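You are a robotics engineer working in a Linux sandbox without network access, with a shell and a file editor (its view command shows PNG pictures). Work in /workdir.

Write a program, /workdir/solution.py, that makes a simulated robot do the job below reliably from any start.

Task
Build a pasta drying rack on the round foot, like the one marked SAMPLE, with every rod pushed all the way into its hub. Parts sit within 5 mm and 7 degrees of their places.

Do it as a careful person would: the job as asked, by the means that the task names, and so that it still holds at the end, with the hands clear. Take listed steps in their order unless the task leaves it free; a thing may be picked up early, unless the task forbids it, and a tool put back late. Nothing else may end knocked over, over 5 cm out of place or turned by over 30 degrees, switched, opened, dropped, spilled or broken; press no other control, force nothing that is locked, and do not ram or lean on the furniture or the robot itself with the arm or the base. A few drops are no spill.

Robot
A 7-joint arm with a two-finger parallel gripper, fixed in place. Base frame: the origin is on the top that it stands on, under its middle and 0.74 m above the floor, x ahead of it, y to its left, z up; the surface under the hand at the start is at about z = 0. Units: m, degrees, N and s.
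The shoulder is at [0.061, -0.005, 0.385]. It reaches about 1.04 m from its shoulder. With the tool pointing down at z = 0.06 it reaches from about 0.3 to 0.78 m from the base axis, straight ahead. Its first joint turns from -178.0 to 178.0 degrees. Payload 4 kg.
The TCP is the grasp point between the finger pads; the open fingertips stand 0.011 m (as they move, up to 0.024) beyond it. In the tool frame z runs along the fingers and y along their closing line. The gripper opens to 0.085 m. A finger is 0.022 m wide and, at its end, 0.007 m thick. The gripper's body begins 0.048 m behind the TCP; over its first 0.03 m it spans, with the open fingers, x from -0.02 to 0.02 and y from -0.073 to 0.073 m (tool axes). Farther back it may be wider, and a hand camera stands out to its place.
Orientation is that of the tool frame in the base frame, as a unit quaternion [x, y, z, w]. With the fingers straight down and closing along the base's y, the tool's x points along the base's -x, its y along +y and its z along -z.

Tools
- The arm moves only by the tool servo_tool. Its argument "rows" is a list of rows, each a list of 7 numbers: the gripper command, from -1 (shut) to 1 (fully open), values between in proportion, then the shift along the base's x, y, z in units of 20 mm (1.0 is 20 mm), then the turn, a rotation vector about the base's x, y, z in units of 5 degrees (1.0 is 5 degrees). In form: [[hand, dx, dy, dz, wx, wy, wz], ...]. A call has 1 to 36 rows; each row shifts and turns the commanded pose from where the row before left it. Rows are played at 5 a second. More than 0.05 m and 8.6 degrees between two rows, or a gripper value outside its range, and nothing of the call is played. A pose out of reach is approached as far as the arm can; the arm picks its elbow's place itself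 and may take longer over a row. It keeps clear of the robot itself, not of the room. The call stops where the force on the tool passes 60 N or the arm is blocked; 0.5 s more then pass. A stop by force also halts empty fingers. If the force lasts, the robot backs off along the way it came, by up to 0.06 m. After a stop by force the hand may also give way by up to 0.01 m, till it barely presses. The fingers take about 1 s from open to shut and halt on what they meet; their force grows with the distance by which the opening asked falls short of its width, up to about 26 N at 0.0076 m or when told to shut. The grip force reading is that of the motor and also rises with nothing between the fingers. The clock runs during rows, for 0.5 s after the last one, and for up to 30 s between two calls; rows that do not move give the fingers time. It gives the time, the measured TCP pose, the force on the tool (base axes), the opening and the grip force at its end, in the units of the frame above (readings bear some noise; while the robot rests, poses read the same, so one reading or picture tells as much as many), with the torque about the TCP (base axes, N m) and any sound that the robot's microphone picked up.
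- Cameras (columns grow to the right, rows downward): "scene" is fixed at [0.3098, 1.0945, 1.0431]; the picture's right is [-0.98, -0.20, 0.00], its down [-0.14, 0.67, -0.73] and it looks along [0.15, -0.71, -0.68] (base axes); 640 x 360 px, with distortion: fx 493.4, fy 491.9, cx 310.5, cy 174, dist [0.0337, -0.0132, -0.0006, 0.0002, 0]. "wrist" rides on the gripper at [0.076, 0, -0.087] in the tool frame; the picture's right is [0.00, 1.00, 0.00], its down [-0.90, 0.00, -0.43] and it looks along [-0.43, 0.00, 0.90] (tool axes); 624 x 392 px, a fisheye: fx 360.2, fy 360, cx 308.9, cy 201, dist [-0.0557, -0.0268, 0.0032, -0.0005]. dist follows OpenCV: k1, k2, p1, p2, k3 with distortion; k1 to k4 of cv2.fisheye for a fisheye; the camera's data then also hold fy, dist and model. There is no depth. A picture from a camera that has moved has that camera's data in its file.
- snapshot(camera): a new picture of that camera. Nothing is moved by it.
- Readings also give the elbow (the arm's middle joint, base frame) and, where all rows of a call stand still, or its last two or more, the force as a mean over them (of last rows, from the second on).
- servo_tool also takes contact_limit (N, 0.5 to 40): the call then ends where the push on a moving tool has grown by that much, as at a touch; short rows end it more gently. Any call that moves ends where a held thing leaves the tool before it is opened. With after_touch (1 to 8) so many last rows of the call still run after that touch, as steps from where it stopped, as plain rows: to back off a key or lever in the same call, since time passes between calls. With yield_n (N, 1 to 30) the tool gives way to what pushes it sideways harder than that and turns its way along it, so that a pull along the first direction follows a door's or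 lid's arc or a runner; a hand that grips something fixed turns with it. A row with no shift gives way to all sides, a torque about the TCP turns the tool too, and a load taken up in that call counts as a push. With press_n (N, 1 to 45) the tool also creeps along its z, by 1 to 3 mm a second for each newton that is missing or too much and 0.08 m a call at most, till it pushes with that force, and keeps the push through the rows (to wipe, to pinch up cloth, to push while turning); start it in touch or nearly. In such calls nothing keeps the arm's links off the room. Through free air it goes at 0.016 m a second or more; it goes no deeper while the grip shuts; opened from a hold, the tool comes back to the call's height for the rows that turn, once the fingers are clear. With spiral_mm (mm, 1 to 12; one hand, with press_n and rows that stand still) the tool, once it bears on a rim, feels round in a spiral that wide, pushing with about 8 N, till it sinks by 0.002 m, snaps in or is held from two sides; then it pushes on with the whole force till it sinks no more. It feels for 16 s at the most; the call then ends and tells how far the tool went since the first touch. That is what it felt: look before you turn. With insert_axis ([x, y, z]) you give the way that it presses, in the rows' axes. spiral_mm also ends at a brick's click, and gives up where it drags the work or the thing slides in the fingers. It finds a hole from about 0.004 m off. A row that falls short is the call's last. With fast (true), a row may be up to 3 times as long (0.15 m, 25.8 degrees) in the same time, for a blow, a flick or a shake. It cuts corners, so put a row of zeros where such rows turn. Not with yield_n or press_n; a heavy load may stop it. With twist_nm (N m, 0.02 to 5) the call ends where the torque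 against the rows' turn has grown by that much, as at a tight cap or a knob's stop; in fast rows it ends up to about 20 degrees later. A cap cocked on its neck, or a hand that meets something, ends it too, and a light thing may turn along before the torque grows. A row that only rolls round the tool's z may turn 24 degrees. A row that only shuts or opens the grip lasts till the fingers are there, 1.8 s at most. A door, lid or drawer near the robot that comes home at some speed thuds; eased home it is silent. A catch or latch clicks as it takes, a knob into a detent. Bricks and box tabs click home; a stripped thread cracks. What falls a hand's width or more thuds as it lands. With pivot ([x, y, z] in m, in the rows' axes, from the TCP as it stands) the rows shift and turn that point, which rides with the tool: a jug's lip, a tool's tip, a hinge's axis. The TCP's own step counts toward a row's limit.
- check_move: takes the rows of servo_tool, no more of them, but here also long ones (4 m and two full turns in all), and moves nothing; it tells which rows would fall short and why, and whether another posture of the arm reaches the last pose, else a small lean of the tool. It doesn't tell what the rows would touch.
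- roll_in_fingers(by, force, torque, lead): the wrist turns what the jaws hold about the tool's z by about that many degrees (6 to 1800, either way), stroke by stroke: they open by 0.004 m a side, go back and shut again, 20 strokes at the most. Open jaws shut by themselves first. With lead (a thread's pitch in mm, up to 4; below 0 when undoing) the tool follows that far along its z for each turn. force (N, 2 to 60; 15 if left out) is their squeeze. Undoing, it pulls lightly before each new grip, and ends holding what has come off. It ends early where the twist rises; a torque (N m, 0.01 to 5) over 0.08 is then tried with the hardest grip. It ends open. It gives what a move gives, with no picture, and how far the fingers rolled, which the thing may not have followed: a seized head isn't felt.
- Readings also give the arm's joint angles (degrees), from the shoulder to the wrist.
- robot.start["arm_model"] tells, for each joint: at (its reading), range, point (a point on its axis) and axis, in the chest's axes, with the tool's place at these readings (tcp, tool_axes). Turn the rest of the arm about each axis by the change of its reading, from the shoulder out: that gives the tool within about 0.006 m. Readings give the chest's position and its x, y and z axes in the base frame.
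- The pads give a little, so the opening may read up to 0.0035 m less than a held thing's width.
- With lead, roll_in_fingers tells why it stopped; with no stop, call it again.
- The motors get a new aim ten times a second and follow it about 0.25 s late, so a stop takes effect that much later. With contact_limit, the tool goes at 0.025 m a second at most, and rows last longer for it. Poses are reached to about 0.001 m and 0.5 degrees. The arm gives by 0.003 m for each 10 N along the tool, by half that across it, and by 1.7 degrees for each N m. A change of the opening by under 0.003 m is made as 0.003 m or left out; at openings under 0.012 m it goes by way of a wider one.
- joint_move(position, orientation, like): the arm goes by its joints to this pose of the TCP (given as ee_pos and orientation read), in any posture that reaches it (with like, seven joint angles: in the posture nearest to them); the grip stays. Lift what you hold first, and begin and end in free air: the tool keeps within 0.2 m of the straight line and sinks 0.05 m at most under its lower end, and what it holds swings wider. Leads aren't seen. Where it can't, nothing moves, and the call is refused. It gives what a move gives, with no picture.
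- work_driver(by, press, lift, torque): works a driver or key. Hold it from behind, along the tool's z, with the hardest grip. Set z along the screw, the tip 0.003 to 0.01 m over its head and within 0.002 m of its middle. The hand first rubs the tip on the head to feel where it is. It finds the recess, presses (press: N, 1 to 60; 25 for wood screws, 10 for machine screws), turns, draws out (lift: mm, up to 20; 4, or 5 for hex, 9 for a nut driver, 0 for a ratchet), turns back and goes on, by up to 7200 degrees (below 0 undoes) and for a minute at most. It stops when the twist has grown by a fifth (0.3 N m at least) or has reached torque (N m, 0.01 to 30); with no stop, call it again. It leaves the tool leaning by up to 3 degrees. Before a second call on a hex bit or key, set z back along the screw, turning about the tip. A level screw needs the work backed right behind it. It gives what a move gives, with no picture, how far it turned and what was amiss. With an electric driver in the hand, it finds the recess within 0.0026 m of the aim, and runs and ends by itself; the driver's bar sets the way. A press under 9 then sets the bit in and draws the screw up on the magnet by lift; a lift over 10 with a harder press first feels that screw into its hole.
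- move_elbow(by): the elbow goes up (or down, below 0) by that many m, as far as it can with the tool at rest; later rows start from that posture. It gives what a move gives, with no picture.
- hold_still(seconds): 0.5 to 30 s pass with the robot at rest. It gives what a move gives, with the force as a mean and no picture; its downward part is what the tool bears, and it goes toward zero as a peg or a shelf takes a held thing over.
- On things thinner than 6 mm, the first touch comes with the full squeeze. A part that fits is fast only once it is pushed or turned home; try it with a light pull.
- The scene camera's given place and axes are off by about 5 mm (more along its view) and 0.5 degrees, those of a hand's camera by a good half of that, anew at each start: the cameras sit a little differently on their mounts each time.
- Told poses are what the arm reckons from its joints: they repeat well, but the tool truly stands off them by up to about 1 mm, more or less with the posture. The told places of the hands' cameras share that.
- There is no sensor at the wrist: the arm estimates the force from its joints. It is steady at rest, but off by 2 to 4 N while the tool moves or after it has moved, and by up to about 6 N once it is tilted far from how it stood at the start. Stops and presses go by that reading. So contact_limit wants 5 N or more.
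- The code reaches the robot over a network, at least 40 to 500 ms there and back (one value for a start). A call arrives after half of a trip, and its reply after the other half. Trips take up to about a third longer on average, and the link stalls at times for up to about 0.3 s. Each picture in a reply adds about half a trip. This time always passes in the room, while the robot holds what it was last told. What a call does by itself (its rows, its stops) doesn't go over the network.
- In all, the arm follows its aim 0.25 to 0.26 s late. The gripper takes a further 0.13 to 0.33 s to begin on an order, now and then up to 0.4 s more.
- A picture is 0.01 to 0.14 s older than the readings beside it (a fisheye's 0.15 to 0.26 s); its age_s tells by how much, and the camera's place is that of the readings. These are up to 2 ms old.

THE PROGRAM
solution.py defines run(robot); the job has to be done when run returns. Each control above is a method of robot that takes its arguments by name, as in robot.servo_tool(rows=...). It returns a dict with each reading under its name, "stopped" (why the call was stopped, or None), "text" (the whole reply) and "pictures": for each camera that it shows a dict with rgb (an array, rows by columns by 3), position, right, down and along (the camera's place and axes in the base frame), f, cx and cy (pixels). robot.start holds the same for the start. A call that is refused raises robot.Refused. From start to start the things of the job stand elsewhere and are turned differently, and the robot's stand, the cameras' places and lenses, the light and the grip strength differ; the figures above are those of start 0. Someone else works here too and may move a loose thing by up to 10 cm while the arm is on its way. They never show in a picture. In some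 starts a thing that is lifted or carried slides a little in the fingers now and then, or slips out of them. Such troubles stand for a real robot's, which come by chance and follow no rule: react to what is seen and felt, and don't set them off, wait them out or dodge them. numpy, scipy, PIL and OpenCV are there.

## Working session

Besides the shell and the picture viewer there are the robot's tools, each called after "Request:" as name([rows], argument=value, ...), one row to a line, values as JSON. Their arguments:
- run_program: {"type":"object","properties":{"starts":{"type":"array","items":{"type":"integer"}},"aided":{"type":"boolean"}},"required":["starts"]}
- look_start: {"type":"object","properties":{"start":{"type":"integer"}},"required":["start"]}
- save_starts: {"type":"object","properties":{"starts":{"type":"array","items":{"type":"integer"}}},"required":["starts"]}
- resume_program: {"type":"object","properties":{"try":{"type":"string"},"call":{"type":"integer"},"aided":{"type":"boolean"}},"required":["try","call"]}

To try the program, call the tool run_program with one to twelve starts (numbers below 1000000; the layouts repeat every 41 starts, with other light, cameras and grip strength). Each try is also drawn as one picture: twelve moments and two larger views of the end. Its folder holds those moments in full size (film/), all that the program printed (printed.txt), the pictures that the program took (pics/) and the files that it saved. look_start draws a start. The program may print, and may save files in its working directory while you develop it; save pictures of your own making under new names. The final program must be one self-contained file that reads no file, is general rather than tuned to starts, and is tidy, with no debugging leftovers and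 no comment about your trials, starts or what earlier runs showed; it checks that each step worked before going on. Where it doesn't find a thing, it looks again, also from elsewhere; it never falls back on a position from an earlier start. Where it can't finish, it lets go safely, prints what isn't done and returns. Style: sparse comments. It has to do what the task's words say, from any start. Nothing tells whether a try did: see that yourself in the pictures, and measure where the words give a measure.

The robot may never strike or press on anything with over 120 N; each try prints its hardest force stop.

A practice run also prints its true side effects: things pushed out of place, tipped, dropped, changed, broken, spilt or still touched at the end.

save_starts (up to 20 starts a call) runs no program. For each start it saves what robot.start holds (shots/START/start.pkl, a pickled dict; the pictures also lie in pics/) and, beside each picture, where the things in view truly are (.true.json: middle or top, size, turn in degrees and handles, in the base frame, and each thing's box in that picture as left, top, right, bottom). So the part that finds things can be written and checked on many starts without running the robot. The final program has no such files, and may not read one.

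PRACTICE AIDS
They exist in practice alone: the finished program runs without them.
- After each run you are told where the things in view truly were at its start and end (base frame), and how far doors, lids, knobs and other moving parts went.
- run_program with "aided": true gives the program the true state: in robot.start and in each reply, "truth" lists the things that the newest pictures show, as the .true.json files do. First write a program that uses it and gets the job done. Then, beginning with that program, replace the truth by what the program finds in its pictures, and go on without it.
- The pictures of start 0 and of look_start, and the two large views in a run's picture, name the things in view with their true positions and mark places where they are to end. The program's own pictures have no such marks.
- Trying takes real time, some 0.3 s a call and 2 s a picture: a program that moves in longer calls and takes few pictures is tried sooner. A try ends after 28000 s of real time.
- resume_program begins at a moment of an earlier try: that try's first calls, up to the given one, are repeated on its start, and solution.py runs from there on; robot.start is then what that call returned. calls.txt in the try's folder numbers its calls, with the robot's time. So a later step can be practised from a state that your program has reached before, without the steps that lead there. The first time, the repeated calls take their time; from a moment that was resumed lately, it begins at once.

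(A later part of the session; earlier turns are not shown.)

View /workdir/pics/a.png

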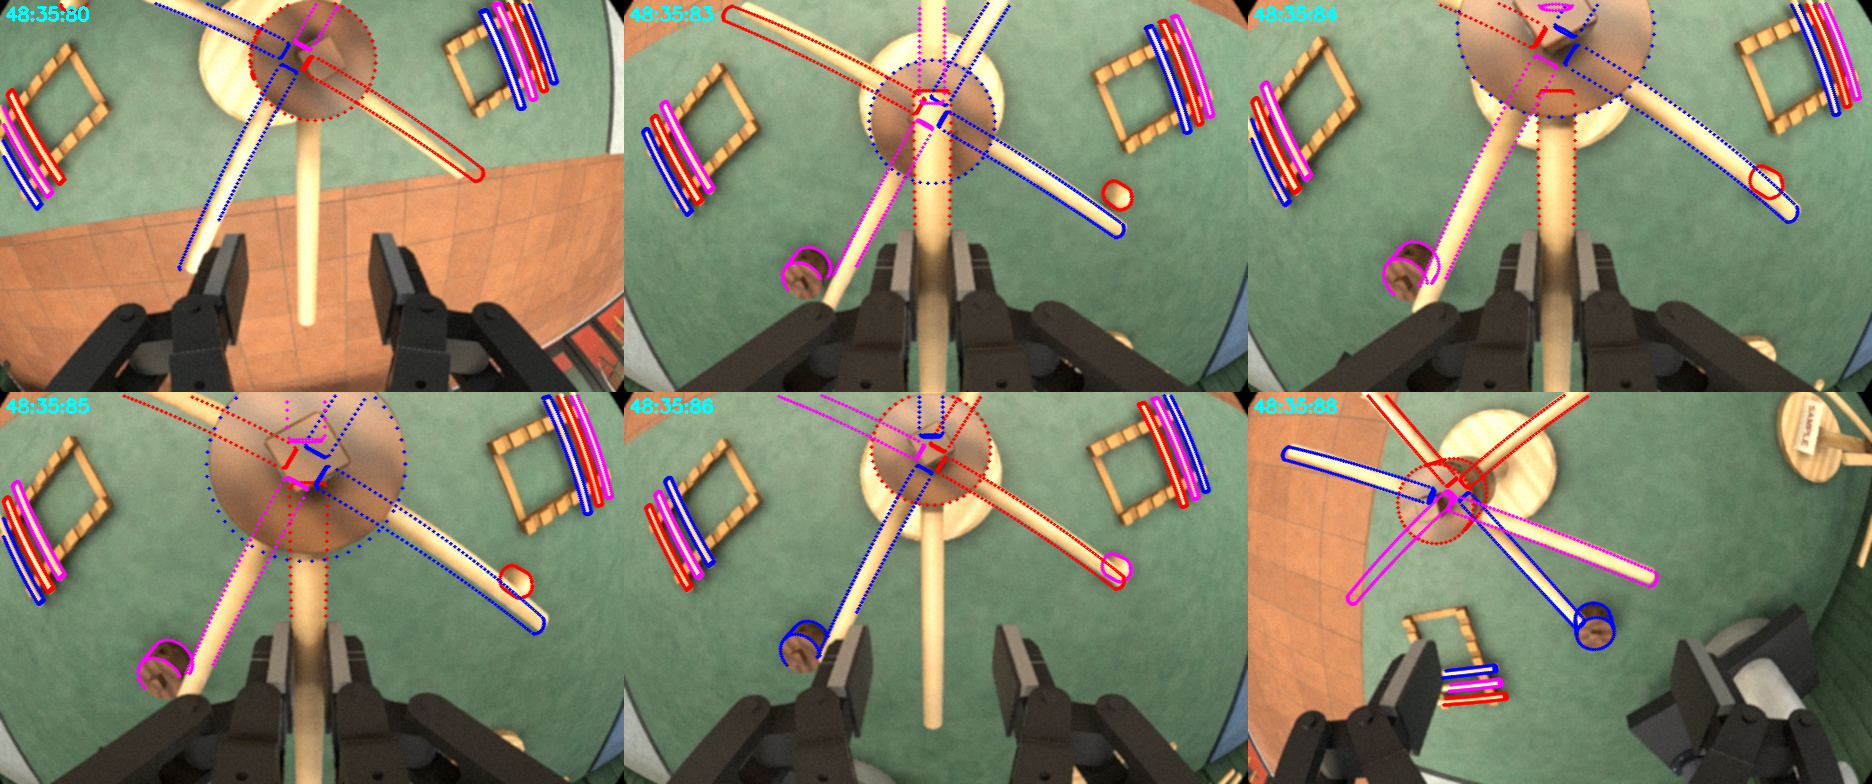

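```bash
cd /workdir && ls && wc -l src/*.py && cat src/p1_base.py src/p2_cam.py src/p2b_find.py
```

```text
dev
mont.py
peek.py
peek2.py
pics
runs
shots
solution.py
src
src_v1
src_v2
src_v3
start0
zoom.py
  134 src/p1_base.py
   78 src/p2_cam.py
  143 src/p2b_find.py
  230 src/p2c_fit.py
  291 src/p3_kin.py
   87 src/p4_arm.py
  895 src/p5_job.py
 1858 total
"""Builds the pasta drying rack: post, three hubs with four rods each, and the knob.

A pose is (x, y, z, heading, pitch, roll). Heading is where the camera's side of the hand
faces, pitch tips the fingers that way, and roll leans the hand about the heading.
"""
import contextlib
import functools
import itertools
import time

import cv2
import numpy as np
from scipy import ndimage
from scipy.spatial.transform import Rotation as Rot

UP = np.array([0., 0., 1.])
FLIP = np.diag([1., -1., -1.])

ORDER = ('foot', 'post', 'hub', 'hub', 'hub', 'knob')
PEG_HALF, PEG_H = 0.0075, 0.014
RADIUS = {'foot': 0.082, 'post': 0.020, 'hub': 0.028, 'knob': 0.016, 'rod': 0.006}
HEIGHT = {'foot': 0.0245, 'post': 0.150, 'hub': 0.046, 'knob': 0.042}
MIDDLE = {'foot': 0.012, 'post': 0.080, 'hub': 0.023, 'knob': 0.020, 'rod': 0.}
RESTING_TILTS = {'foot': (0,), 'post': (0, 90), 'hub': (0, 90, 146, 180), 'knob': (0, 90, 180), 'rod': (90,)}
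PEG_TURN = {'foot': 0., 'post': 0., 'hub': 30.}
PROFILE = {
    'foot': [(0, 0), (0.082, 0), (0.082, 0.018), (0.076, 0.0245), (0, 0.0245)],
    'post': [(0, 0), (0.02, 0), (0.02, 0.016), (0.0138, 0.034), (0.0138, 0.129), (0.02, 0.143), (0.02, 0.15), (0, 0.15)],
    'hub': [(0, 0), (0.0278, 0), (0.0278, 0.0458), (0, 0.0458)],
    'knob': [(0, 0), (0.016, 0), (0.016, 0.028), (0.011, 0.037), (0, 0.042)],
    'rod': [(0, -0.08), (0.0048, -0.08), (0.006, -0.0782), (0.006, 0.0782), (0.0048, 0.08), (0, 0.08)]}
SHAFT_R = 0.014
ROD_HALF, NOSE, CRADLE_Z, SLOT_GAP = 0.080, 0.070, 0.018, 0.032
HOLE_Z, HOLE_END, DROOP = 0.029, 0.008, 2.6


class Trouble(Exception):
    """A step could not be done."""


class NoWay(Trouble):
    """The arm cannot get to a place."""


def unit(v):
    return v / np.linalg.norm(v, axis=-1, keepdims=True)


def dot(a, b):
    return np.sum(a * b, axis=-1)


def toward(degrees):
    a = np.radians(degrees)
    return np.stack([np.cos(a), np.sin(a), 0 * a], -1)


def bearing(v):
    return np.degrees(np.arctan2(v[..., 1], v[..., 0]))


def flat(v):
    return np.hypot(v[..., 0], v[..., 1])


def wrap(a, period=360.):
    return (a + period / 2) % period - period / 2


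def at(p, z):
    return np.array([p[0], p[1], z])


def spin(rotvec):
    return Rot.from_rotvec(rotvec, degrees=True).as_matrix()


def grid(*axes):
    return np.array(list(itertools.product(*axes)), float)


class Part:
    """A part's place: its base (a rod's middle) and its axes, with z along its length."""

    def __init__(self, kind, p, R=np.eye(3), cradled=False):
        self.kind, self.p, self.R, self.cradled = kind, p, R, cradled

    @classmethod
    def standing(cls, kind, p, yaw=0.):
        return cls(kind, p, spin(UP * yaw))

    @classmethod
    def lying(cls, kind, p, direction, tilt=90.):
        return cls(kind, p, spin(UP * (direction + 90.)) @ spin([tilt, 0, 0]))

    @classmethod
    def resting(cls, kind, spot, direction, tilt):
        """The part with its middle over the spot and its lowest point at the spot's height."""
        part = cls.lying(kind, spot, direction, tilt)
        r, z = np.array(PROFILE[kind] + ([(PEG_HALF, HEIGHT[kind] + PEG_H)] if kind in PEG_TURN else [])).T
        part.p = spot + at(-MIDDLE[kind] * part.axis, (r * flat(part.axis) - z * part.axis[2]).max())
        return part

    @property
    def yaw(self):
        return bearing(self.R[:, 0])

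    @property
    def axis(self):
        return self.R[:, 2]

    @property
    def upright(self):
        return self.kind != 'rod' and self.axis[2] > 0.993

    @property
    def middle(self):
        return self.point(MIDDLE[self.kind])

    def point(self, along):
        return self.p + along * self.axis

    def seen_from(self, p, R):
        return Part(self.kind, (self.p - p) @ R, R.T @ self.R)

    def carried_to(self, p, R):
        return Part(self.kind, p + R @ self.p, R @ self.R)

    def balls(self):
        if self.kind == 'foot':
            return np.c_[self.point(0.012) + 0.066 * toward(np.arange(0, 360, 20.)) @ self.R.T, np.full(18, 0.018)]
        along, r = {'rod': (np.linspace(-0.074, 0.074, 13), 0.008), 'post': (np.linspace(0.012, 0.148, 8), 0.023),
                    'hub': ([0.023], 0.036), 'knob': ([0.019], 0.024)}[self.kind]
        return np.array([[*self.point(z), r] for z in along])


# ---------------------------------------------------------------- pictures

def tip_depth(opening):
    return np.interp(opening, [0.015, 0.026, 0.04, 0.056, 0.085], [0.0244, 0.0239, 0.0225, 0.0197, 0.011])


def sample(image, uv):
    flat_uv = uv.reshape(-1, 2).astype(np.float32)
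    maps = np.pad(flat_uv, ((0, 512 - len(flat_uv) % 512), (0, 0))).reshape(-1, 512, 2)
    out = cv2.remap(image, maps, None, cv2.INTER_LINEAR, borderMode=cv2.BORDER_REPLICATE)
    return out.reshape((-1,) + image.shape[2:])[:len(flat_uv)].reshape(uv.shape[:-1] + image.shape[2:])


def lens_frame(picture):
    return np.asarray(picture['position'], float), np.array([picture[k] for k in ('right', 'down', 'along')], float)


class View:
    """A picture of the wrist camera with the hand's pose at that moment."""

    def __init__(self, picture, p, R, opening, mount):
        self.lens, self.p, self.R, self.opening = picture, p, R, opening
        self.rgb = np.asarray(picture['rgb'], np.float32)
        self.smooth = cv2.GaussianBlur(self.rgb, (0, 0), 0.7)
        red, green, blue = np.log(self.smooth + 15).transpose(2, 0, 1)
        table = (2 * green - red - blue > 0.15) & (red < green + 0.02) & (self.smooth[..., 1] > 50)
        tint = red - green - (np.median((red - green)[table]) if table.mean() > 0.03 else -0.13)
        glare = (self.smooth[..., 0] - max(np.percentile(self.smooth[..., 0], 99.8), 215) + 24) / 14
        self.wood = np.clip(np.maximum((tint - 0.09) / 0.07, glare), 0, 1)
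        self.table = np.float32(table) * (1 - self.wood)
        self.walnut = self.wood * (self.smooth[..., 1] < 0.7 * np.median(self.smooth[..., 1][table | ~table.any()]))
        self.inland = cv2.distanceTransform(np.uint8(self.wood > 0.5), cv2.DIST_L2, 3)
        self.hidden = None
        self.remount(mount)

    def remount(self, mount):
        """Applies the camera's offset (m) and turn (degrees) from its told place."""
        eye, told = lens_frame(self.lens)
        self.eye = eye + mount[:3] @ told
        self.axes = spin(mount[3:]) @ told

    def pixels(self, points):
        q, c = (points - self.eye) @ self.axes.T, self.lens
        r = flat(q) + 1e-12
        t = np.minimum(np.arctan2(r, q[..., 2]), 1.3)
        s = t * np.polyval(np.r_[np.ravel(c['dist'])[3::-1], 1], t * t) / r
        return np.stack([c['f'] * q[..., 0] * s + c['cx'], c['fy'] * q[..., 1] * s + c['cy']], -1)

    def hide(self, bars):
        """Leaves out of the picture what these bars (end, end, radius) cover."""
        self.hidden = np.zeros(self.wood.shape, np.float32)
        for bar in bars:
            points = np.linspace(bar[:3], bar[3:6], 40)
            for (u, v), distance in zip(self.pixels(points), np.linalg.norm(points - self.eye, axis=1)):
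                cv2.circle(self.hidden, (int(u), int(v)), int(self.lens['f'] * (bar[6] + 0.003) / distance), 1., -1)

    def sees(self, points, uv):
        """Which points are in the picture and neither hidden nor behind the fingers."""
        size = np.array(self.rgb.shape[1::-1])
        seen = np.all((uv > 3) & (uv < size - 4), -1) & (flat(uv - size / 2) < 0.53 * size[0])
        if self.hidden is not None:
            seen &= sample(self.hidden, uv) < 0.5
        eye, ray = (self.eye - self.p) @ self.R, (points - self.eye) @ self.R
        half, tip = self.opening / 2, tip_depth(self.opening) + 0.002
        for x in (0.013, 0.004, -0.004, -0.013):
            t = (x - eye[0]) / np.minimum(ray[..., 0], -1e-6)
            y, z = np.abs(eye[1] + t * ray[..., 1]), eye[2] + t * ray[..., 2]
            outer = half + 0.011 + np.maximum(tip - 0.028 - z, 0) * 1.5
            inner = half - 0.002 - np.maximum(tip - 0.042 - z, 0) * 1.5
            seen &= ~((t < 1) & (z < tip) & (y > inner) & (y < outer))
        return seen

    def read(self, image, points):
        """The image's values at the points, and which of them can be seen."""
        uv = self.pixels(points)
        return sample(image, uv), self.sees(points, uv)


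# ---------------------------------------------------------------- finding things

def silhouette(kind):
    """Points (angle from the camera's side, radius, height) on the outline of a standing part."""
    if kind == 'sample':
        column = [(a, 0.028, z) for a in (-90, 90) for z in (0.18, 0.22, 0.26, 0.3)]
        shaft = [(a, SHAFT_R, z) for a in (-90, 90) for z in (0.1, 0.13, 0.15)]
        return np.r_[silhouette('foot'), column, shaft]
    r, h = RADIUS[kind], HEIGHT[kind]
    top = {'knob': 0.032, 'foot': 0.021}.get(kind, h)
    ring = [(a, r, 0. if abs(a) < 90 else top) for a in range(-165, 180, 30)]
    if kind == 'post':
        return np.array(ring + [(a, SHAFT_R, z) for a in (-90, 90) for z in (0.04, 0.06, 0.08, 0.1, 0.12)])
    return np.array(ring + [(a, r, top / 2) for a in (-90, 90)])


def likeness(kind, views, spots):
    """How well wood inside and table outside the outline fit a part standing at each spot."""
    angle, r, z = silhouette(kind).T
    total, weight, solid = np.zeros(len(spots)), np.full(len(spots), 0.1), np.ones(len(spots))
    for view in views:
        to_eye = view.eye - spots
        distance = np.linalg.norm(to_eye, axis=1)
        out = toward(bearing(to_eye)[:, None] + angle)
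        blur = out * (0.002 + 0.008 * distance[:, None, None])
        rim = spots[:, None] + out * r[:, None] + z[:, None] * UP
        core = spots[:, None] + np.linspace(0.01, z.max(), 8)[:, None] * UP
        wood, seen = view.read(view.wood, core)
        solid = np.minimum(solid, 1 - ((1 - wood) * seen).mean(1))
        share, means = to_eye[:, 2] / distance * seen.mean(1), []
        for points in (rim - 0.7 * blur, rim + blur):
            wood, seen = view.read(view.wood, points)
            means.append((wood * seen).sum(1) / np.maximum(seen.sum(1), 1))
            share = share * seen.mean(1)
        total += share * means[0] ** 3 * (1 - means[1])
        weight += share
    return total / weight * solid ** 3


def table_spots(step):
    spots = grid(np.arange(-0.5, 1.1, step), np.arange(-0.9, 1.0, step), [0])
    return spots[(flat(spots - SHOULDER) < 1.02) & (flat(spots - SHOULDER) > 0.1)]


def find_standing(kind, views, count=1, taken=(), around=None):
    """The best places (score, spot) for a kind of part, away from the taken (spot, radius)."""
    size = RADIUS.get(kind, 0.082)
    step = 0.004 if size < 0.05 else 0.006
    spots = table_spots(step)
    if around is not None:
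        spots = spots[flat(spots - around[0]) < around[1]]
    for spot, radius in taken:
        spots = spots[flat(spots - spot) > radius + size - 0.008]
    votes = np.zeros(len(spots))
    for view in views:
        inland, seen = view.read(view.inland, spots + 0.02 * UP)
        inland = inland * np.linalg.norm(spots - view.eye, axis=1) / view.lens['f'] / size
        votes += seen * np.where((inland > 0.3) & (inland < 2.2), 1, -0.9)
    spots, found = spots[votes > 0], []
    scores = likeness(kind, views, spots) if len(spots) else []
    while len(found) < count and len(spots):
        close = spots[np.argmax(scores)] + grid(*[np.linspace(-step, step, 9)] * 2, [0])
        fine = likeness(kind, views, close)
        found.append((fine.max(), close[fine > fine.max() - 0.01].mean(0)))
        keep = flat(spots - found[-1][1]) > 2 * size - 0.008
        spots, scores = spots[keep], scores[keep]
    return found


def share_of(views, name, points):
    """The mean of one of the views' masks at each point, over the views that show it."""
    values, seen = np.array([view.read(getattr(view, name), points) for view in views]).swapaxes(0, 1)
    return (values * seen).sum(0) / np.maximum(seen.sum(0), 1)


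def find_sample(views):
    """The best place (score, spot) for a foot that has dark hubs above it."""
    column = np.linspace(0.18, 0.31, 12)[:, None] * UP
    found = [(score * min(share_of(views, 'walnut', spot + column).mean() / 0.12, 1), spot)
             for score, spot in find_standing('sample', views, 4, around=(SHOULDER, 0.8))]
    return max(found, key=lambda f: f[0], default=(0, None))


def plan_view(views, z, origin, shape, step):
    """The brightness of the plane at height z as seen from above, and where it was seen."""
    points = np.dstack([*(np.mgrid[:shape[0], :shape[1]] * step + np.reshape(origin[:2], (2, 1, 1))), np.full(shape, z)])
    total, weight = np.zeros(shape), np.full(shape, 1e-9)
    for view in views:
        red, seen = view.read(view.smooth[..., 0] * (0.5 + 0.5 * view.wood), points)
        w = seen * ((view.eye[2] - z) / dot(points - view.eye, points - view.eye)) ** 3
        total += w * red
        weight += w
    return np.float32(total / weight), weight > 1e-6


def best_matches(picture, pattern, size, step, count, apart):
    """Best places (score, row and column, angle) of a pattern(along, across) turned any way."""
    half = int(size / step)
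    u = np.moveaxis(np.mgrid[-half:half + 1, -half:half + 1] * step, 0, -1)
    angles, scores = np.arange(0, 180, 3), []
    for a in angles:
        wanted, mask = pattern(u @ toward(a)[:2], u @ toward(a + 90)[:2])
        mask = np.float32(mask / mask.sum())
        wanted = np.float32(wanted - (wanted * mask).sum()) * mask
        match, mean, square = (cv2.filter2D(p, -1, k) for p, k in ((picture, wanted), (picture, mask), (picture ** 2, mask)))
        scores.append(match / np.sqrt((square - mean ** 2 + 200) * (wanted ** 2).sum() / mask.max()))
    turn, scores, found = np.argmax(scores, 0), np.max(scores, 0), []
    for _ in range(count):
        i = np.unravel_index(scores.argmax(), scores.shape)
        found.append((scores[i], np.array(i), angles[turn[i]]))
        cv2.circle(scores, (int(i[1]), int(i[0])), int(apart / step), -1., -1)
    return found


def cradle_pattern(along, across):
    rods = (np.abs(wrap(across - SLOT_GAP / 2, SLOT_GAP)) < 0.0065) & (np.abs(across) < 0.09) & (np.abs(along) < ROD_HALF)
    rails = (np.abs(np.abs(along) - 0.05) < 0.008) & (np.abs(across) < 0.1)
    return np.maximum(rods, 0.6 * rails), (np.abs(along) < 0.095) & (np.abs(across) < 0.125)


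def find_cradles(views):
    """The two best places (score, middle, direction of the rods) of full cradles."""
    origin, step = np.array([-0.35, -0.85, CRADLE_Z]), 0.003
    picture, _ = plan_view(views, CRADLE_Z, origin, (450, 570), step)
    found = best_matches(picture, cradle_pattern, 0.16, step, 2, 0.16)
    return [(score, origin + np.r_[i, 0] * step, angle) for score, i, angle in found]


def stray_wood(kind, views):
    """Middles of the patches of wood on the table that could be such a part, likeliest first."""
    step = 0.003
    points = np.dstack([*(np.mgrid[-120:360, -290:320] * step), np.full((480, 610), RADIUS[kind])])
    wood, table = (share_of(views, name, points) for name in ('wood', 'table'))
    labels, _ = ndimage.label(ndimage.binary_opening(wood > 0.8))
    area, found = 2 * RADIUS[kind] * HEIGHT.get(kind, 2 * ROD_HALF) / step ** 2, []
    for label, count in enumerate(np.bincount(labels.ravel())):
        if label and area / 8 < count < 4 * area:
            patch = labels == label
            around = table[ndimage.binary_dilation(patch, iterations=6) & ~patch].mean()
            found.append((around * min(count / area, area / count) ** 0.5, at(points[patch].mean(0), 0)))
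    return [spot for score, spot in sorted(found, key=lambda f: -f[0]) if score > 0.15]
```

```bash
cd /workdir && sed -n 1,480p src/p5_job.py
```

```text
# ---------------------------------------------------------------- the job

class Job:
    def __init__(self, robot):
        self.robot, self.arm = robot, Arm(robot)
        self.mount = np.zeros(6)
        self.maps, self.middle = [], azimuth(self.arm.p)
        self.fixed, self.loose, self.lost, self.stack, self.spokes = [], [], [], [], {}
        self.slots, self.pushed, self.unseen = [], [], set()
        self.held, self.span, self.slid = None, 0., False
        self.setbacks, self.rng = 0, np.random.default_rng(0)
        eye, axes = lens_frame(robot.start['pictures']['wrist'])
        self.lens = (eye - self.arm.p) @ self.arm.R, axes @ self.arm.R

    # ------------------------------------------------------------ moving and looking

    def parts(self):
        return self.fixed + self.loose + self.stack + list(self.spokes.values())

    def room(self, without=(), extra=()):
        extra = list(extra) + [self.home(key) for key in self.unseen]
        bars, drums = obstacles(part for part in self.parts() + extra if part not in without)
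        behind_the_robot = [[*(SHOULDER - 2.17 * toward(self.middle + turn))[:2], 2., 0., 2.] for turn in (-25, 25)]
        return Room(bars, drums + behind_the_robot)

    def hand(self):
        return hand_balls(self.arm.width, self.held.balls()) if self.held else hand_balls(self.arm.opening)

    def carried(self):
        return self.held.carried_to(self.arm.p, self.arm.R)

    def variety(self, count):
        """Small random costs that make a repeated attempt choose differently."""
        return 0.7 * self.setbacks * self.rng.random(count)

    def check_hold(self):
        if self.held and self.arm.width < self.span - 0.004:
            self.lost.append(self.carried())
            self.held = None
            raise Trouble(f'the {self.lost[-1].kind} slipped out of the fingers')

    def go(self, pose):
        for _ in range(3):
            if self.arm.wound_up() and not self.held:
                aloft = cartesian(np.array([[azimuth(self.arm.p), 0.4, 0.55, 0, 0, 0]]))[0]
                self.arm.follow(self.room().route(self.arm.pose, aloft, self.hand()))
                if self.arm.p[2] > 0.5:
                    self.arm.unwind()
            arrived = self.arm.follow(self.room().route(self.arm.pose, pose, self.hand()))
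            self.check_hold()
            if arrived:
                return
            if self.arm.reading['stopped']:
                break
        raise Trouble('the arm did not get where it should')

    def go_to_best(self, poses, cost, excuse):
        """Goes to the cheapest of the poses to which a way is found; returns its index."""
        for i in np.argsort(cost)[:4]:
            if np.isfinite(cost[i]):
                with contextlib.suppress(NoWay):
                    self.go(poses[i])
                    return i
        raise NoWay(excuse)

    def line(self, pose, step=0.02, rest=0, **options):
        arrived = self.arm.line(pose, step, rest, **options)
        self.check_hold()
        return arrived

    def trace(self, poses):
        self.arm.play(np.array(poses), rest=2)
        self.check_hold()

    def look(self):
        # A picture is older than its readings, so the hand has to be at rest beforehand.
        time.sleep(0.5)
        reply = self.robot.snapshot(camera='wrist')
        picture, self.arm.width = reply['pictures']['wrist'], reply.get('grip_width', self.arm.width)
        self.check_hold()
        eye, axes = lens_frame(picture)
        R = Rot.from_matrix(axes.T @ self.lens[1]).as_matrix()
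        return View(picture, eye - R @ self.lens[0], R, self.arm.width, self.mount)

    def look_at(self, point, distance, turns=(0, -45, 45)):
        """A view of the point from that far behind it, with the hand turned by about one of the turns."""
        self.arm.opening = 0.085
        angles = grid(azimuth(point) + np.array(turns), range(-30, 51, 10), range(-30, 31, 10))
        poses = backed(poses_at(point, angles), distance)
        cost = self.room().cost(poses, self.hand()) + 2 * lean_cost(poses) + np.abs(wrap(angles[:, 0] - angles[0, 0])) / 90
        try:
            self.go_to_best(poses, cost + self.variety(len(cost)) / 2, 'found no place to look from')
        except NoWay:
            if distance > 0.45:
                raise
            return self.look_at(point, distance + 0.06, turns)
        return self.look()

    def look_twice(self, point, distance):
        return [self.look_at(point, distance, turns) for turns in ((50, 80, 25), (-50, -80, -25))]

    def overlook(self, direction, pitch):
        self.arm.opening = 0.085
        self.go(cartesian(np.array([[min(direction, 88), 0.35 + 0.005 * pitch, 0.47, 0, pitch, 0]]))[0])
        return self.look()

    def without_known(self, views):
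        """The views with all known things left out, but for the foot, on which a part may lie."""
        bars, drums = obstacles(part for part in self.parts() if part.kind != 'foot')
        for view in views:
            view.hide(bars + [[x, y, low, x, y, high, r] for x, y, r, low, high in drums if r < 0.1])
        return views

    # ------------------------------------------------------------ finding the parts

    def of_kind(self, kind):
        return [part for part in self.loose if part.kind == kind]

    def taken(self, but=None):
        spots = [(part.p, RADIUS[part.kind]) for part in self.loose + self.stack[:1] if part is not but and part.upright]
        for part in self.fixed:
            if part.kind == 'sample':
                spots.append((part.p, 0.1))
            else:
                spots += [(part.p + part.R @ [x, 0, z], 0.04) for x, z in grid([-0.06, 0, 0.06], [-0.04, 0.04])]
        return spots

    def survey(self):
        self.arm.opening = 0.085
        self.arm.line(moved(self.arm.pose, (0.46 - self.arm.p[2]) * UP), 0.04)
        start = azimuth(np.array(self.robot.start['ee_pos'])) + 7 * self.setbacks
        self.maps = [self.overlook(start + turn, 23) for turn in (0, 32, -32)]
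        cradles = find_cradles(self.maps)
        self.middle = azimuth(sum(score ** 4 * unit(spot - SHOULDER) for score, spot, _ in cradles) + SHOULDER)
        for more in (((-85, 10), (-55, 20), (-25, 40), (25, 40), (55, 20)),
                     ((70, 30), (35, 15), (0, 35), (-35, 15), (-70, 30), (-75, 0), (-105, 15))):
            self.maps += [self.overlook(self.middle + turn, pitch) for turn, pitch in more]
            cradles, (score, spot) = find_cradles(self.maps), find_sample(self.maps)
            if score > 0.22 * 0.96 ** self.setbacks and min(found[0] for found in cradles) > 0.55 * 0.85 ** self.setbacks:
                break
        else:
            raise Trouble('the sample and the two cradles of rods were not all found')
        self.middle = np.mean([azimuth(found[1]) for found in cradles])
        self.fixed = [Part('sample', spot)] + [Part.lying('cradle', spot, angle) for _, spot, angle in cradles]
        self.loose = [Part('rod', cradle.p + slot * SLOT_GAP * cradle.R[:, 0], cradle.R, cradled=True)
                      for cradle in self.fixed[1:] for slot in np.arange(-2.5, 3)]
        for kind in dict.fromkeys(sorted(ORDER, key=RADIUS.get, reverse=True)):
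            found = find_standing(kind, self.maps, ORDER.count(kind), self.taken())
            self.loose += [Part(kind, spot) for score, spot in found if score > 0.3]

    def refresh(self, part, views, radius=0.13):
        """Updates a standing part from the views; tells whether it was found."""
        quality, found = fit_standing(part.kind, views, part.p)
        if quality < 0.7:
            for score, spot in find_standing(part.kind, views, 2, self.taken(part), (part.p, radius)):
                if score > 0.2:
                    quality, found = max((quality, found), fit_standing(part.kind, views, spot), key=lambda f: f[0])
        if quality > 0.55:
            part.p, part.R = found.p, found.R
        return quality > 0.55

    def refresh_lying(self, part, view):
        starts = [(0, 0, 0)] + [(x, 0, z) for x, z in grid([0, -0.005, 0.005], [0, -0.007, 0.007])[1:]]
        axes = Part.lying(part.kind, part.p, bearing(part.axis)).R
        quality, found = measure(part, [view], [0.005, 0, 0.005], [0, 3, 0], axes, part.middle, starts)
        if quality > 0.55:
            part.p, part.R = found.p, found.R
        return quality > 0.55

    def inspect(self, part):
        """Looks at a standing part from near, then from farther off and from other sides."""
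        for distance, turns in ((0.12, (0, -45, 45)), (0.24, (60, -60, 0)), (0.3, (-60, 0, 60))):
            if self.refresh(part, [self.look_at(part.point(HEIGHT[part.kind]), distance, turns)], distance + 0.02):
                return True
        return False

    def identify(self, kind, spot):
        """Looks for a part near the spot, however it lies, and adds it to the loose ones."""
        spot = at(spot, 0)
        for needed, distance in ((0.42, 0.24), (0.58, 0.16)):
            quality, part = fit_fallen(kind, self.without_known(self.look_twice(spot + 0.02 * UP, distance)), spot)
            if quality < needed:
                return None
            spot = at(part.middle, 0)
        if part.upright:
            part = Part(kind, at(part.p, part.p[2] * (part.p[2] > 0.006)))
        self.loose.append(part)
        return part

    def seek(self, kind, near=None):
        """Finds one more part of the kind: near where it was last, else anywhere on the table."""
        def places():
            if near is not None:
                yield near
            self.maps = [self.overlook(self.middle + turn + 4 * self.setbacks, pitch)
                         for turn, pitch in ((-60, 20), (-40, 40), (-25, 10), (0, 40), (10, 10), (30, 40), (50, 15))]
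            if kind != 'rod':
                yield from [spot for score, spot in find_standing(kind, self.maps, 1, self.taken()) if score > 0.4]
            yield from [spot for spot in stray_wood(kind, self.without_known(self.maps))
                        if (spot - SHOULDER) @ toward(self.middle) > 0.03][:4]
            yield from [part.p for part in self.stack[:1] + self.fixed[1:]]

        for spot in places():
            part = self.identify(kind, spot)
            if part:
                return part
        raise Trouble(f'a {kind} was not found')

    def confirm(self, part):
        if self.inspect(part):
            return part
        self.loose.remove(part)
        return self.seek(part.kind, part.p)

    def take_stock(self):
        """Measures the camera's mounting on the foot, then makes sure of each standing part."""
        foot = self.confirm(self.of_kind('foot')[0]) if self.of_kind('foot') else self.seek('foot')
        views = [self.look_at(foot.point(0.03), distance, (turn, turn / 2)) for turn, distance in
                 ((90, 0.21), (90, 0.09), (0, 0.09), (-90, 0.09), (-90, 0.21), (0, 0.21))]
        quality, self.mount = fit_mount(views, foot)
        if quality < 0.6:
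            self.mount = np.zeros(6)
            raise Trouble('the pictures of the foot do not agree')
        self.refresh(foot, views)
        for view in self.maps:
            view.remount(self.mount)
        for part in sorted(self.loose, key=lambda part: azimuth(part.p)):
            if part.upright and part is not foot:
                self.confirm(part)
        for kind in ORDER:
            while len(self.of_kind(kind)) < ORDER.count(kind):
                self.seek(kind)

    # ------------------------------------------------------------ picking up and setting down

    def pick_costs(self, part, angles, extra=()):
        poses, balls = grasps(part, angles), hand_balls(gape(grip_width(part)))
        room = self.room([part], extra)
        return np.maximum(room.cost(backed(poses, 0.035), balls), room.cost(backed(poses, HOVER + 0.02), balls)) \
            + self.room([part] + self.loose + self.fixed[1:], extra).cost(moved(poses, 0.03 * UP), balls) / 4 \
            + 2 * posture(poses)[2] ** 8 + lean_cost(poses)

    def feel(self, view):
        """Measures how the part sits in the fingers; tells whether it could."""
        part, pads = self.held.carried_to(view.p, view.R), view.p + 0.014 * view.R[:, 2]
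        starts = [(0, 0, 0), (0, 0, 0.005), (0.005, 0, 0), (-0.005, 0, 0), (0.01, 0, 0.002), (-0.01, 0, 0.002),
                  (0, 0, 0.002, 0, 6), (0, 0, 0.002, 0, -6), (0, 0, 0.002, 0, 14), (0, 0, 0.002, 0, -14)]
        quality, found = measure(part, [view], [0.006, 0.0004, 0.005], [0, 6, 0.5], view.R, pads, starts)
        end = ROD_HALF * (part.kind == 'rod')
        mm, degrees = {'post': (4, 2.6), 'rod': (3 + self.setbacks,) * 2}.get(part.kind, (2, 2.6))
        if np.linalg.norm(found.point(end) - part.point(end)) < mm / 1000 and found.axis @ part.axis > np.cos(np.radians(degrees)):
            found = measure(part, [view], [0.003, 0.0004, 0], [0, 0.3 if end else 1, 0.5], view.R, pads)[1]
        else:
            self.slid = True
        if end:
            found = Part('rod', found.point(end_shift(found, [view], found.axis)), found.R)
        if quality > 0.55:
            self.held = found.seen_from(view.p, view.R)
        return quality > 0.55

    def pick(self, part, costs):
        """Shuts the fingers on a part with the grasp that suits costs(angles)."""
        arm, width = self.arm, grip_width(part)
        for _ in range(5):
            angles = grasp_angles(part)
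            cost = self.pick_costs(part, angles) + costs(angles) + self.variety(len(angles))
            poses, arm.opening = grasps(part, angles), min(gape(width) + 0.02, 0.085)
            aimed = poses[self.go_to_best(backed(poses, HOVER), cost, f'the {part.kind} is out of reach')]
            view = self.look()
            if not (self.refresh(part, [view]) or self.inspect(part) if part.upright else self.refresh_lying(part, view)):
                self.loose.remove(part)
                self.lost.append(part)
                raise Trouble(f'a {part.kind} is not where it was')
            poses = grasps(part, grasp_angles(part))
            pose = poses[np.abs(wrap(poses[:, 3:] - aimed[3:])).sum(1).argmin()]
            if flat(pose - aimed) < 0.012 and abs(wrap(pose[3] - aimed[3])) < 12 and flat(arm.p - view.p) < 0.002:
                break
        else:
            raise Trouble(f'the {part.kind} does not stay in one place')
        arm.opening = gape(width)
        self.line(backed(pose, 0.028), 0.015, rest=2)
        self.line(pose, 0.004, rest=1, contact_limit=8)
        if np.linalg.norm(arm.p - pose[:3]) > 0.003:
            raise Trouble(f'the fingers met something at the {part.kind}')
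        self.loose.remove(part)
        if abs(arm.grip(0) - width) > 0.0025:
            self.lost.append(part)
            raise Trouble(f'the fingers missed the {part.kind}')
        self.held, self.span, self.slid = in_hand(part, arm.pose, arm.p, arm.R), width, False
        if part.cradled:
            self.slots.append(part)

    def lift(self):
        self.line(moved(self.arm.pose, 0.015 * UP), 0.006)
        way = unit(UP - 0.7 * self.arm.R[:, 2])
        self.line(moved(self.arm.pose, 0.06 * way), 0.02, rest=1)
        self.feel(self.look())

    def let_go(self):
        """Opens the fingers and draws them back; returns the part where it was left."""
        arm = self.arm
        part, self.held = self.carried(), None
        arm.grip(self.span + 0.014)
        self.line(backed(arm.pose, 0.03), 0.01)
        arm.opening = min(gape(self.span) + 0.02, 0.085)
        self.line(backed(arm.pose, HOVER - 0.03), rest=2)
        return part

    def place_costs(self, part, angles, point, headings, room):
        """For each grasp, the least cost of putting the part down at the point."""
        known, costs = {}, []
        for pose in grasps(part, angles):
            held = in_hand(part, pose, pose[:3], frames(pose))
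            pitch, tilt = resting_pitch(held)
            key = round(pitch), tilt
            if key not in known:
                known[key] = self.seat_costs(set_poses(held, point, headings), room, grip_width(part)).min() + tilt / 8
            costs.append(known[key])
        return np.array(costs)

    @staticmethod
    def seat_costs(poses, room, width):
        way = moved(poses, 0.03 * UP), moved(poses, 0.06 * UP), backed(poses, HOVER)
        return np.max([room.cost(p, hand_balls(gape(width))) for p in way], 0) + 2 * posture(poses)[2] ** 8

    def free_spots(self, part, margin):
        """Places on the table, nearest first, where the part would have room."""
        spots = table_spots(0.015)
        reach, size = flat(spots - SHOULDER), ROD_HALF if part.kind == 'rod' else RADIUS[part.kind]
        spots = spots[(reach > 0.27) & (reach < 0.66) & (np.abs(azimuth(spots) - self.middle) < 65) & (azimuth(spots) < 80)]
        room = Room(*obstacles(other for other in self.fixed + self.loose + self.stack if other is not part))
        room.drums = room.drums[1:]
        spots = spots[room.gaps(np.c_[spots + 0.02 * UP, np.full(len(spots), size)]) > margin]
        ring = spots[:, None] + (size + 0.02) * toward(np.arange(0, 360, 30.))
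        on_table = (share_of(self.maps, 'table', ring) > 0.3) | (flat(ring - part.p) < size + 0.05)
        spots = spots[on_table.mean(1) > 0.8]
        return spots[np.argsort(flat(spots - part.p))]

    def parking(self, part):
        """An open place on the table, in easy reach and away from the rack and the sample."""
        racks = np.array([other.p for other in self.fixed[:1] + self.stack + self.of_kind('foot') if other is not part])
        for margin, apart in ((0.08, 0.32), (0.05, 0.29), (0.03, 0.26), (0.02, 0.22), (0.01, 0)):
            spots = self.free_spots(part, margin)
            spots = spots[flat(spots[:, None] - racks).min(1) > apart]
            if len(spots):
                cost = flat(spots - part.p) + 3 * np.abs(flat(spots - SHOULDER) - EASY_REACH) + self.variety(len(spots)) / 5
                return spots[cost.argmin()]
        raise Trouble(f'found no room for the {part.kind} on the table')

    def lower(self, ways):
        """Puts the held part down at the best of the poses ways(held); returns its index and the part."""
        poses = ways(self.held)
        cost = self.seat_costs(poses, self.room(), self.span) + np.abs(poses[:, 3] - self.arm.pose[3]) / 400
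        if self.held.kind != 'rod':
            # A part that stays lying is easiest to stand up with its top away from the robot.
            cost -= 2 * dot(frames(poses) @ self.held.axis, toward(azimuth(poses)))
        i = self.go_to_best(moved(poses, 0.06 * UP), cost + flat(poses - self.arm.pose), f'found no way to set the {self.held.kind} down')
        self.feel(self.look())
        pose = ways(self.held)[i]
        self.line(moved(pose, 0.012 * UP), 0.015)
        self.line(moved(pose, -0.001 * UP), 0.002, rest=1, contact_limit=8)
        return i, self.let_go()

    def set_down(self, spot):
        _, part = self.lower(lambda held: set_poses(held, spot, azimuth(spot) + np.arange(0, 360, 15)))
        if not part.upright:
            self.loose.append(Part.resting(part.kind, spot, bearing(part.axis), 90))
            return self.loose[-1]
        part = Part.standing(part.kind, spot, part.yaw)
        self.loose.append(part)
        return part if self.refresh(part, [self.look()], 0.02) else self.confirm(part)

    def slot_poses(self, held):
        """Six poses for each empty slot of the cradles that lay the held rod into it."""
        return np.vstack([placings(held, slot.p + 0.001 * UP, grid(bearing(slot.axis) + [0, 180], [level_pitch(held)], [-10, 0, 10]))
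                          for slot in self.slots])

    def put_away(self):
        """Lays a held rod back into a cradle, where it can be gripped well, and anything else on the table."""
        if self.held.kind == 'rod' and self.slots:
            with contextlib.suppress(NoWay):
                self.loose.append(self.slots.pop(self.lower(self.slot_poses)[0] // 6))
                return self.loose[-1]
        return self.set_down(self.parking(self.carried()))

    def shift(self, part, spot):
        """Takes a part to a spot on the table, and stands it up there if it can."""
        headings = azimuth(spot) + np.arange(0, 360, 30)
        self.pick(part, lambda angles: self.place_costs(part, angles, spot, headings, self.room([part])))
        self.lift()
        return self.set_down(spot)

    # ------------------------------------------------------------ making room

    @staticmethod
    def rack_plan(foot):
        """The parts of the finished rack: the stack from the post up, and the rods from the bottom up."""
        stack, rods = [foot], []
        for kind in ORDER[1:]:
            stack.append(seat_on(stack[-1], kind))
            if kind == 'hub':
                rods += [spoke(stack[-1], hole) for hole in range(4)]
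        return stack[1:], rods

    def site_cost(self, foot):
        """How hard the rack is to build on the foot: the worst of its holes."""
        stack, rods = self.rack_plan(foot)
        room = self.room(self.loose + self.stack)
        if room.gaps(np.vstack([Part('rod', rod.point(-0.04), rod.R).balls() for rod in rods])).min() < 0.01:
            return np.inf
        angles = grid([-15, 0, 15], [-30, -15, 0, 15, 30])
        stretch = 50 * max(abs(flat(foot.p - SHOULDER) - EASY_REACH) - 0.06, 0)
        return stretch + max((entry_costs(rod, angles, room) + (angles[:, 0] / 15) ** 2).min() for rod in rods)

    def better_site(self, foot):
        here = self.site_cost(foot)
        spots = self.free_spots(foot, 0.02)[:240] if here > 2.5 else []
        costs = [self.site_cost(Part('foot', spot, foot.R)) + 5 * flat(spot - foot.p) for spot in spots]
        return spots[np.argmin(costs)] if min(costs, default=np.inf) < here - 0.5 else None

    def place_foot(self):
        """Squares the foot's peg with the fingers, and moves the foot if the rack cannot be built where it stands."""
        foot = (self.of_kind('foot') or [self.seek('foot')])[0]
        for last in (False, False, True):
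            self.pick(foot, lambda angles: 0)
            quality, foot = measure(self.let_go(), [self.look()], [0.003, 0.003, 0], [0, 0, 0])
            foot = Part.standing('foot', at(foot.p, 0), foot.yaw)
            self.loose.append(foot)
            if quality < 0.55:
                raise Trouble('the foot is not where it was')
            spot = None if last else self.better_site(foot)
            if spot is None:
                break
            foot = self.shift(foot, spot)
        self.stack = [self.loose.pop()]

    def clear_site(self):
        """Moves hubs and the knob away if the rack's rods will be in the way of taking them."""
        foot = self.stack[0]
        stack, rods = self.rack_plan(foot)
        hubs = sorted(self.of_kind('hub'), key=lambda hub: flat(hub.p - foot.p))
        for part, level in zip(hubs[1:] + self.of_kind('knob'), (1, 2, 3)):
            built = stack[:1 + level] + rods[:4 * level]

            def cost_at(spot):
                there = Part(part.kind, spot, part.R)
                angles = grasp_angles(there)
                self.loose[self.loose.index(part)] = there
                cost = self.pick_costs(there, angles, built) + self.seat_choice(there, angles, stack[1 + level], built)
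                self.loose[self.loose.index(there)] = part
                return cost.min()

            if cost_at(part.p) > 4:
                spots = self.free_spots(part, 0.04)
                spots = spots[flat(spots - foot.p) > 0.27][:60:2]
                if len(spots):
                    self.shift(part, min(spots, key=lambda spot: cost_at(spot) + 5 * flat(spot - part.p)))

    # ------------------------------------------------------------ stacking

    def seat_choice(self, part, angles, seat, extra=()):
        headings = seat.yaw + PEG_TURN.get(part.kind, 0) + np.arange(4) * 90
        slanted = np.abs(angles[:, 1]) > (23 if part.kind == 'knob' else 31)
        return self.place_costs(part, angles, seat.p, headings, self.room([part], extra)) + AWKWARD * slanted

    def refresh_top(self, views):
        """Measures the top of the stack again; tells whether it is about where it was."""
        top = self.stack[-1]
        quality, found = measure(top, views, [0.005, 0.005, 0], [0, 0, 0], starts=NEARBY)
        if quality < (0.58 if top.kind == 'hub' else 0.45):
            return False
        self.rack_moved(found.p)
        return True

    def rack_moved(self, top_place, turn=0.):
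        pivot, R = self.stack[-1].p, spin(UP * turn)
        for part in self.stack + list(self.spokes.values()):
            part.p, part.R = top_place + R @ (part.p - pivot), R @ part.R
```

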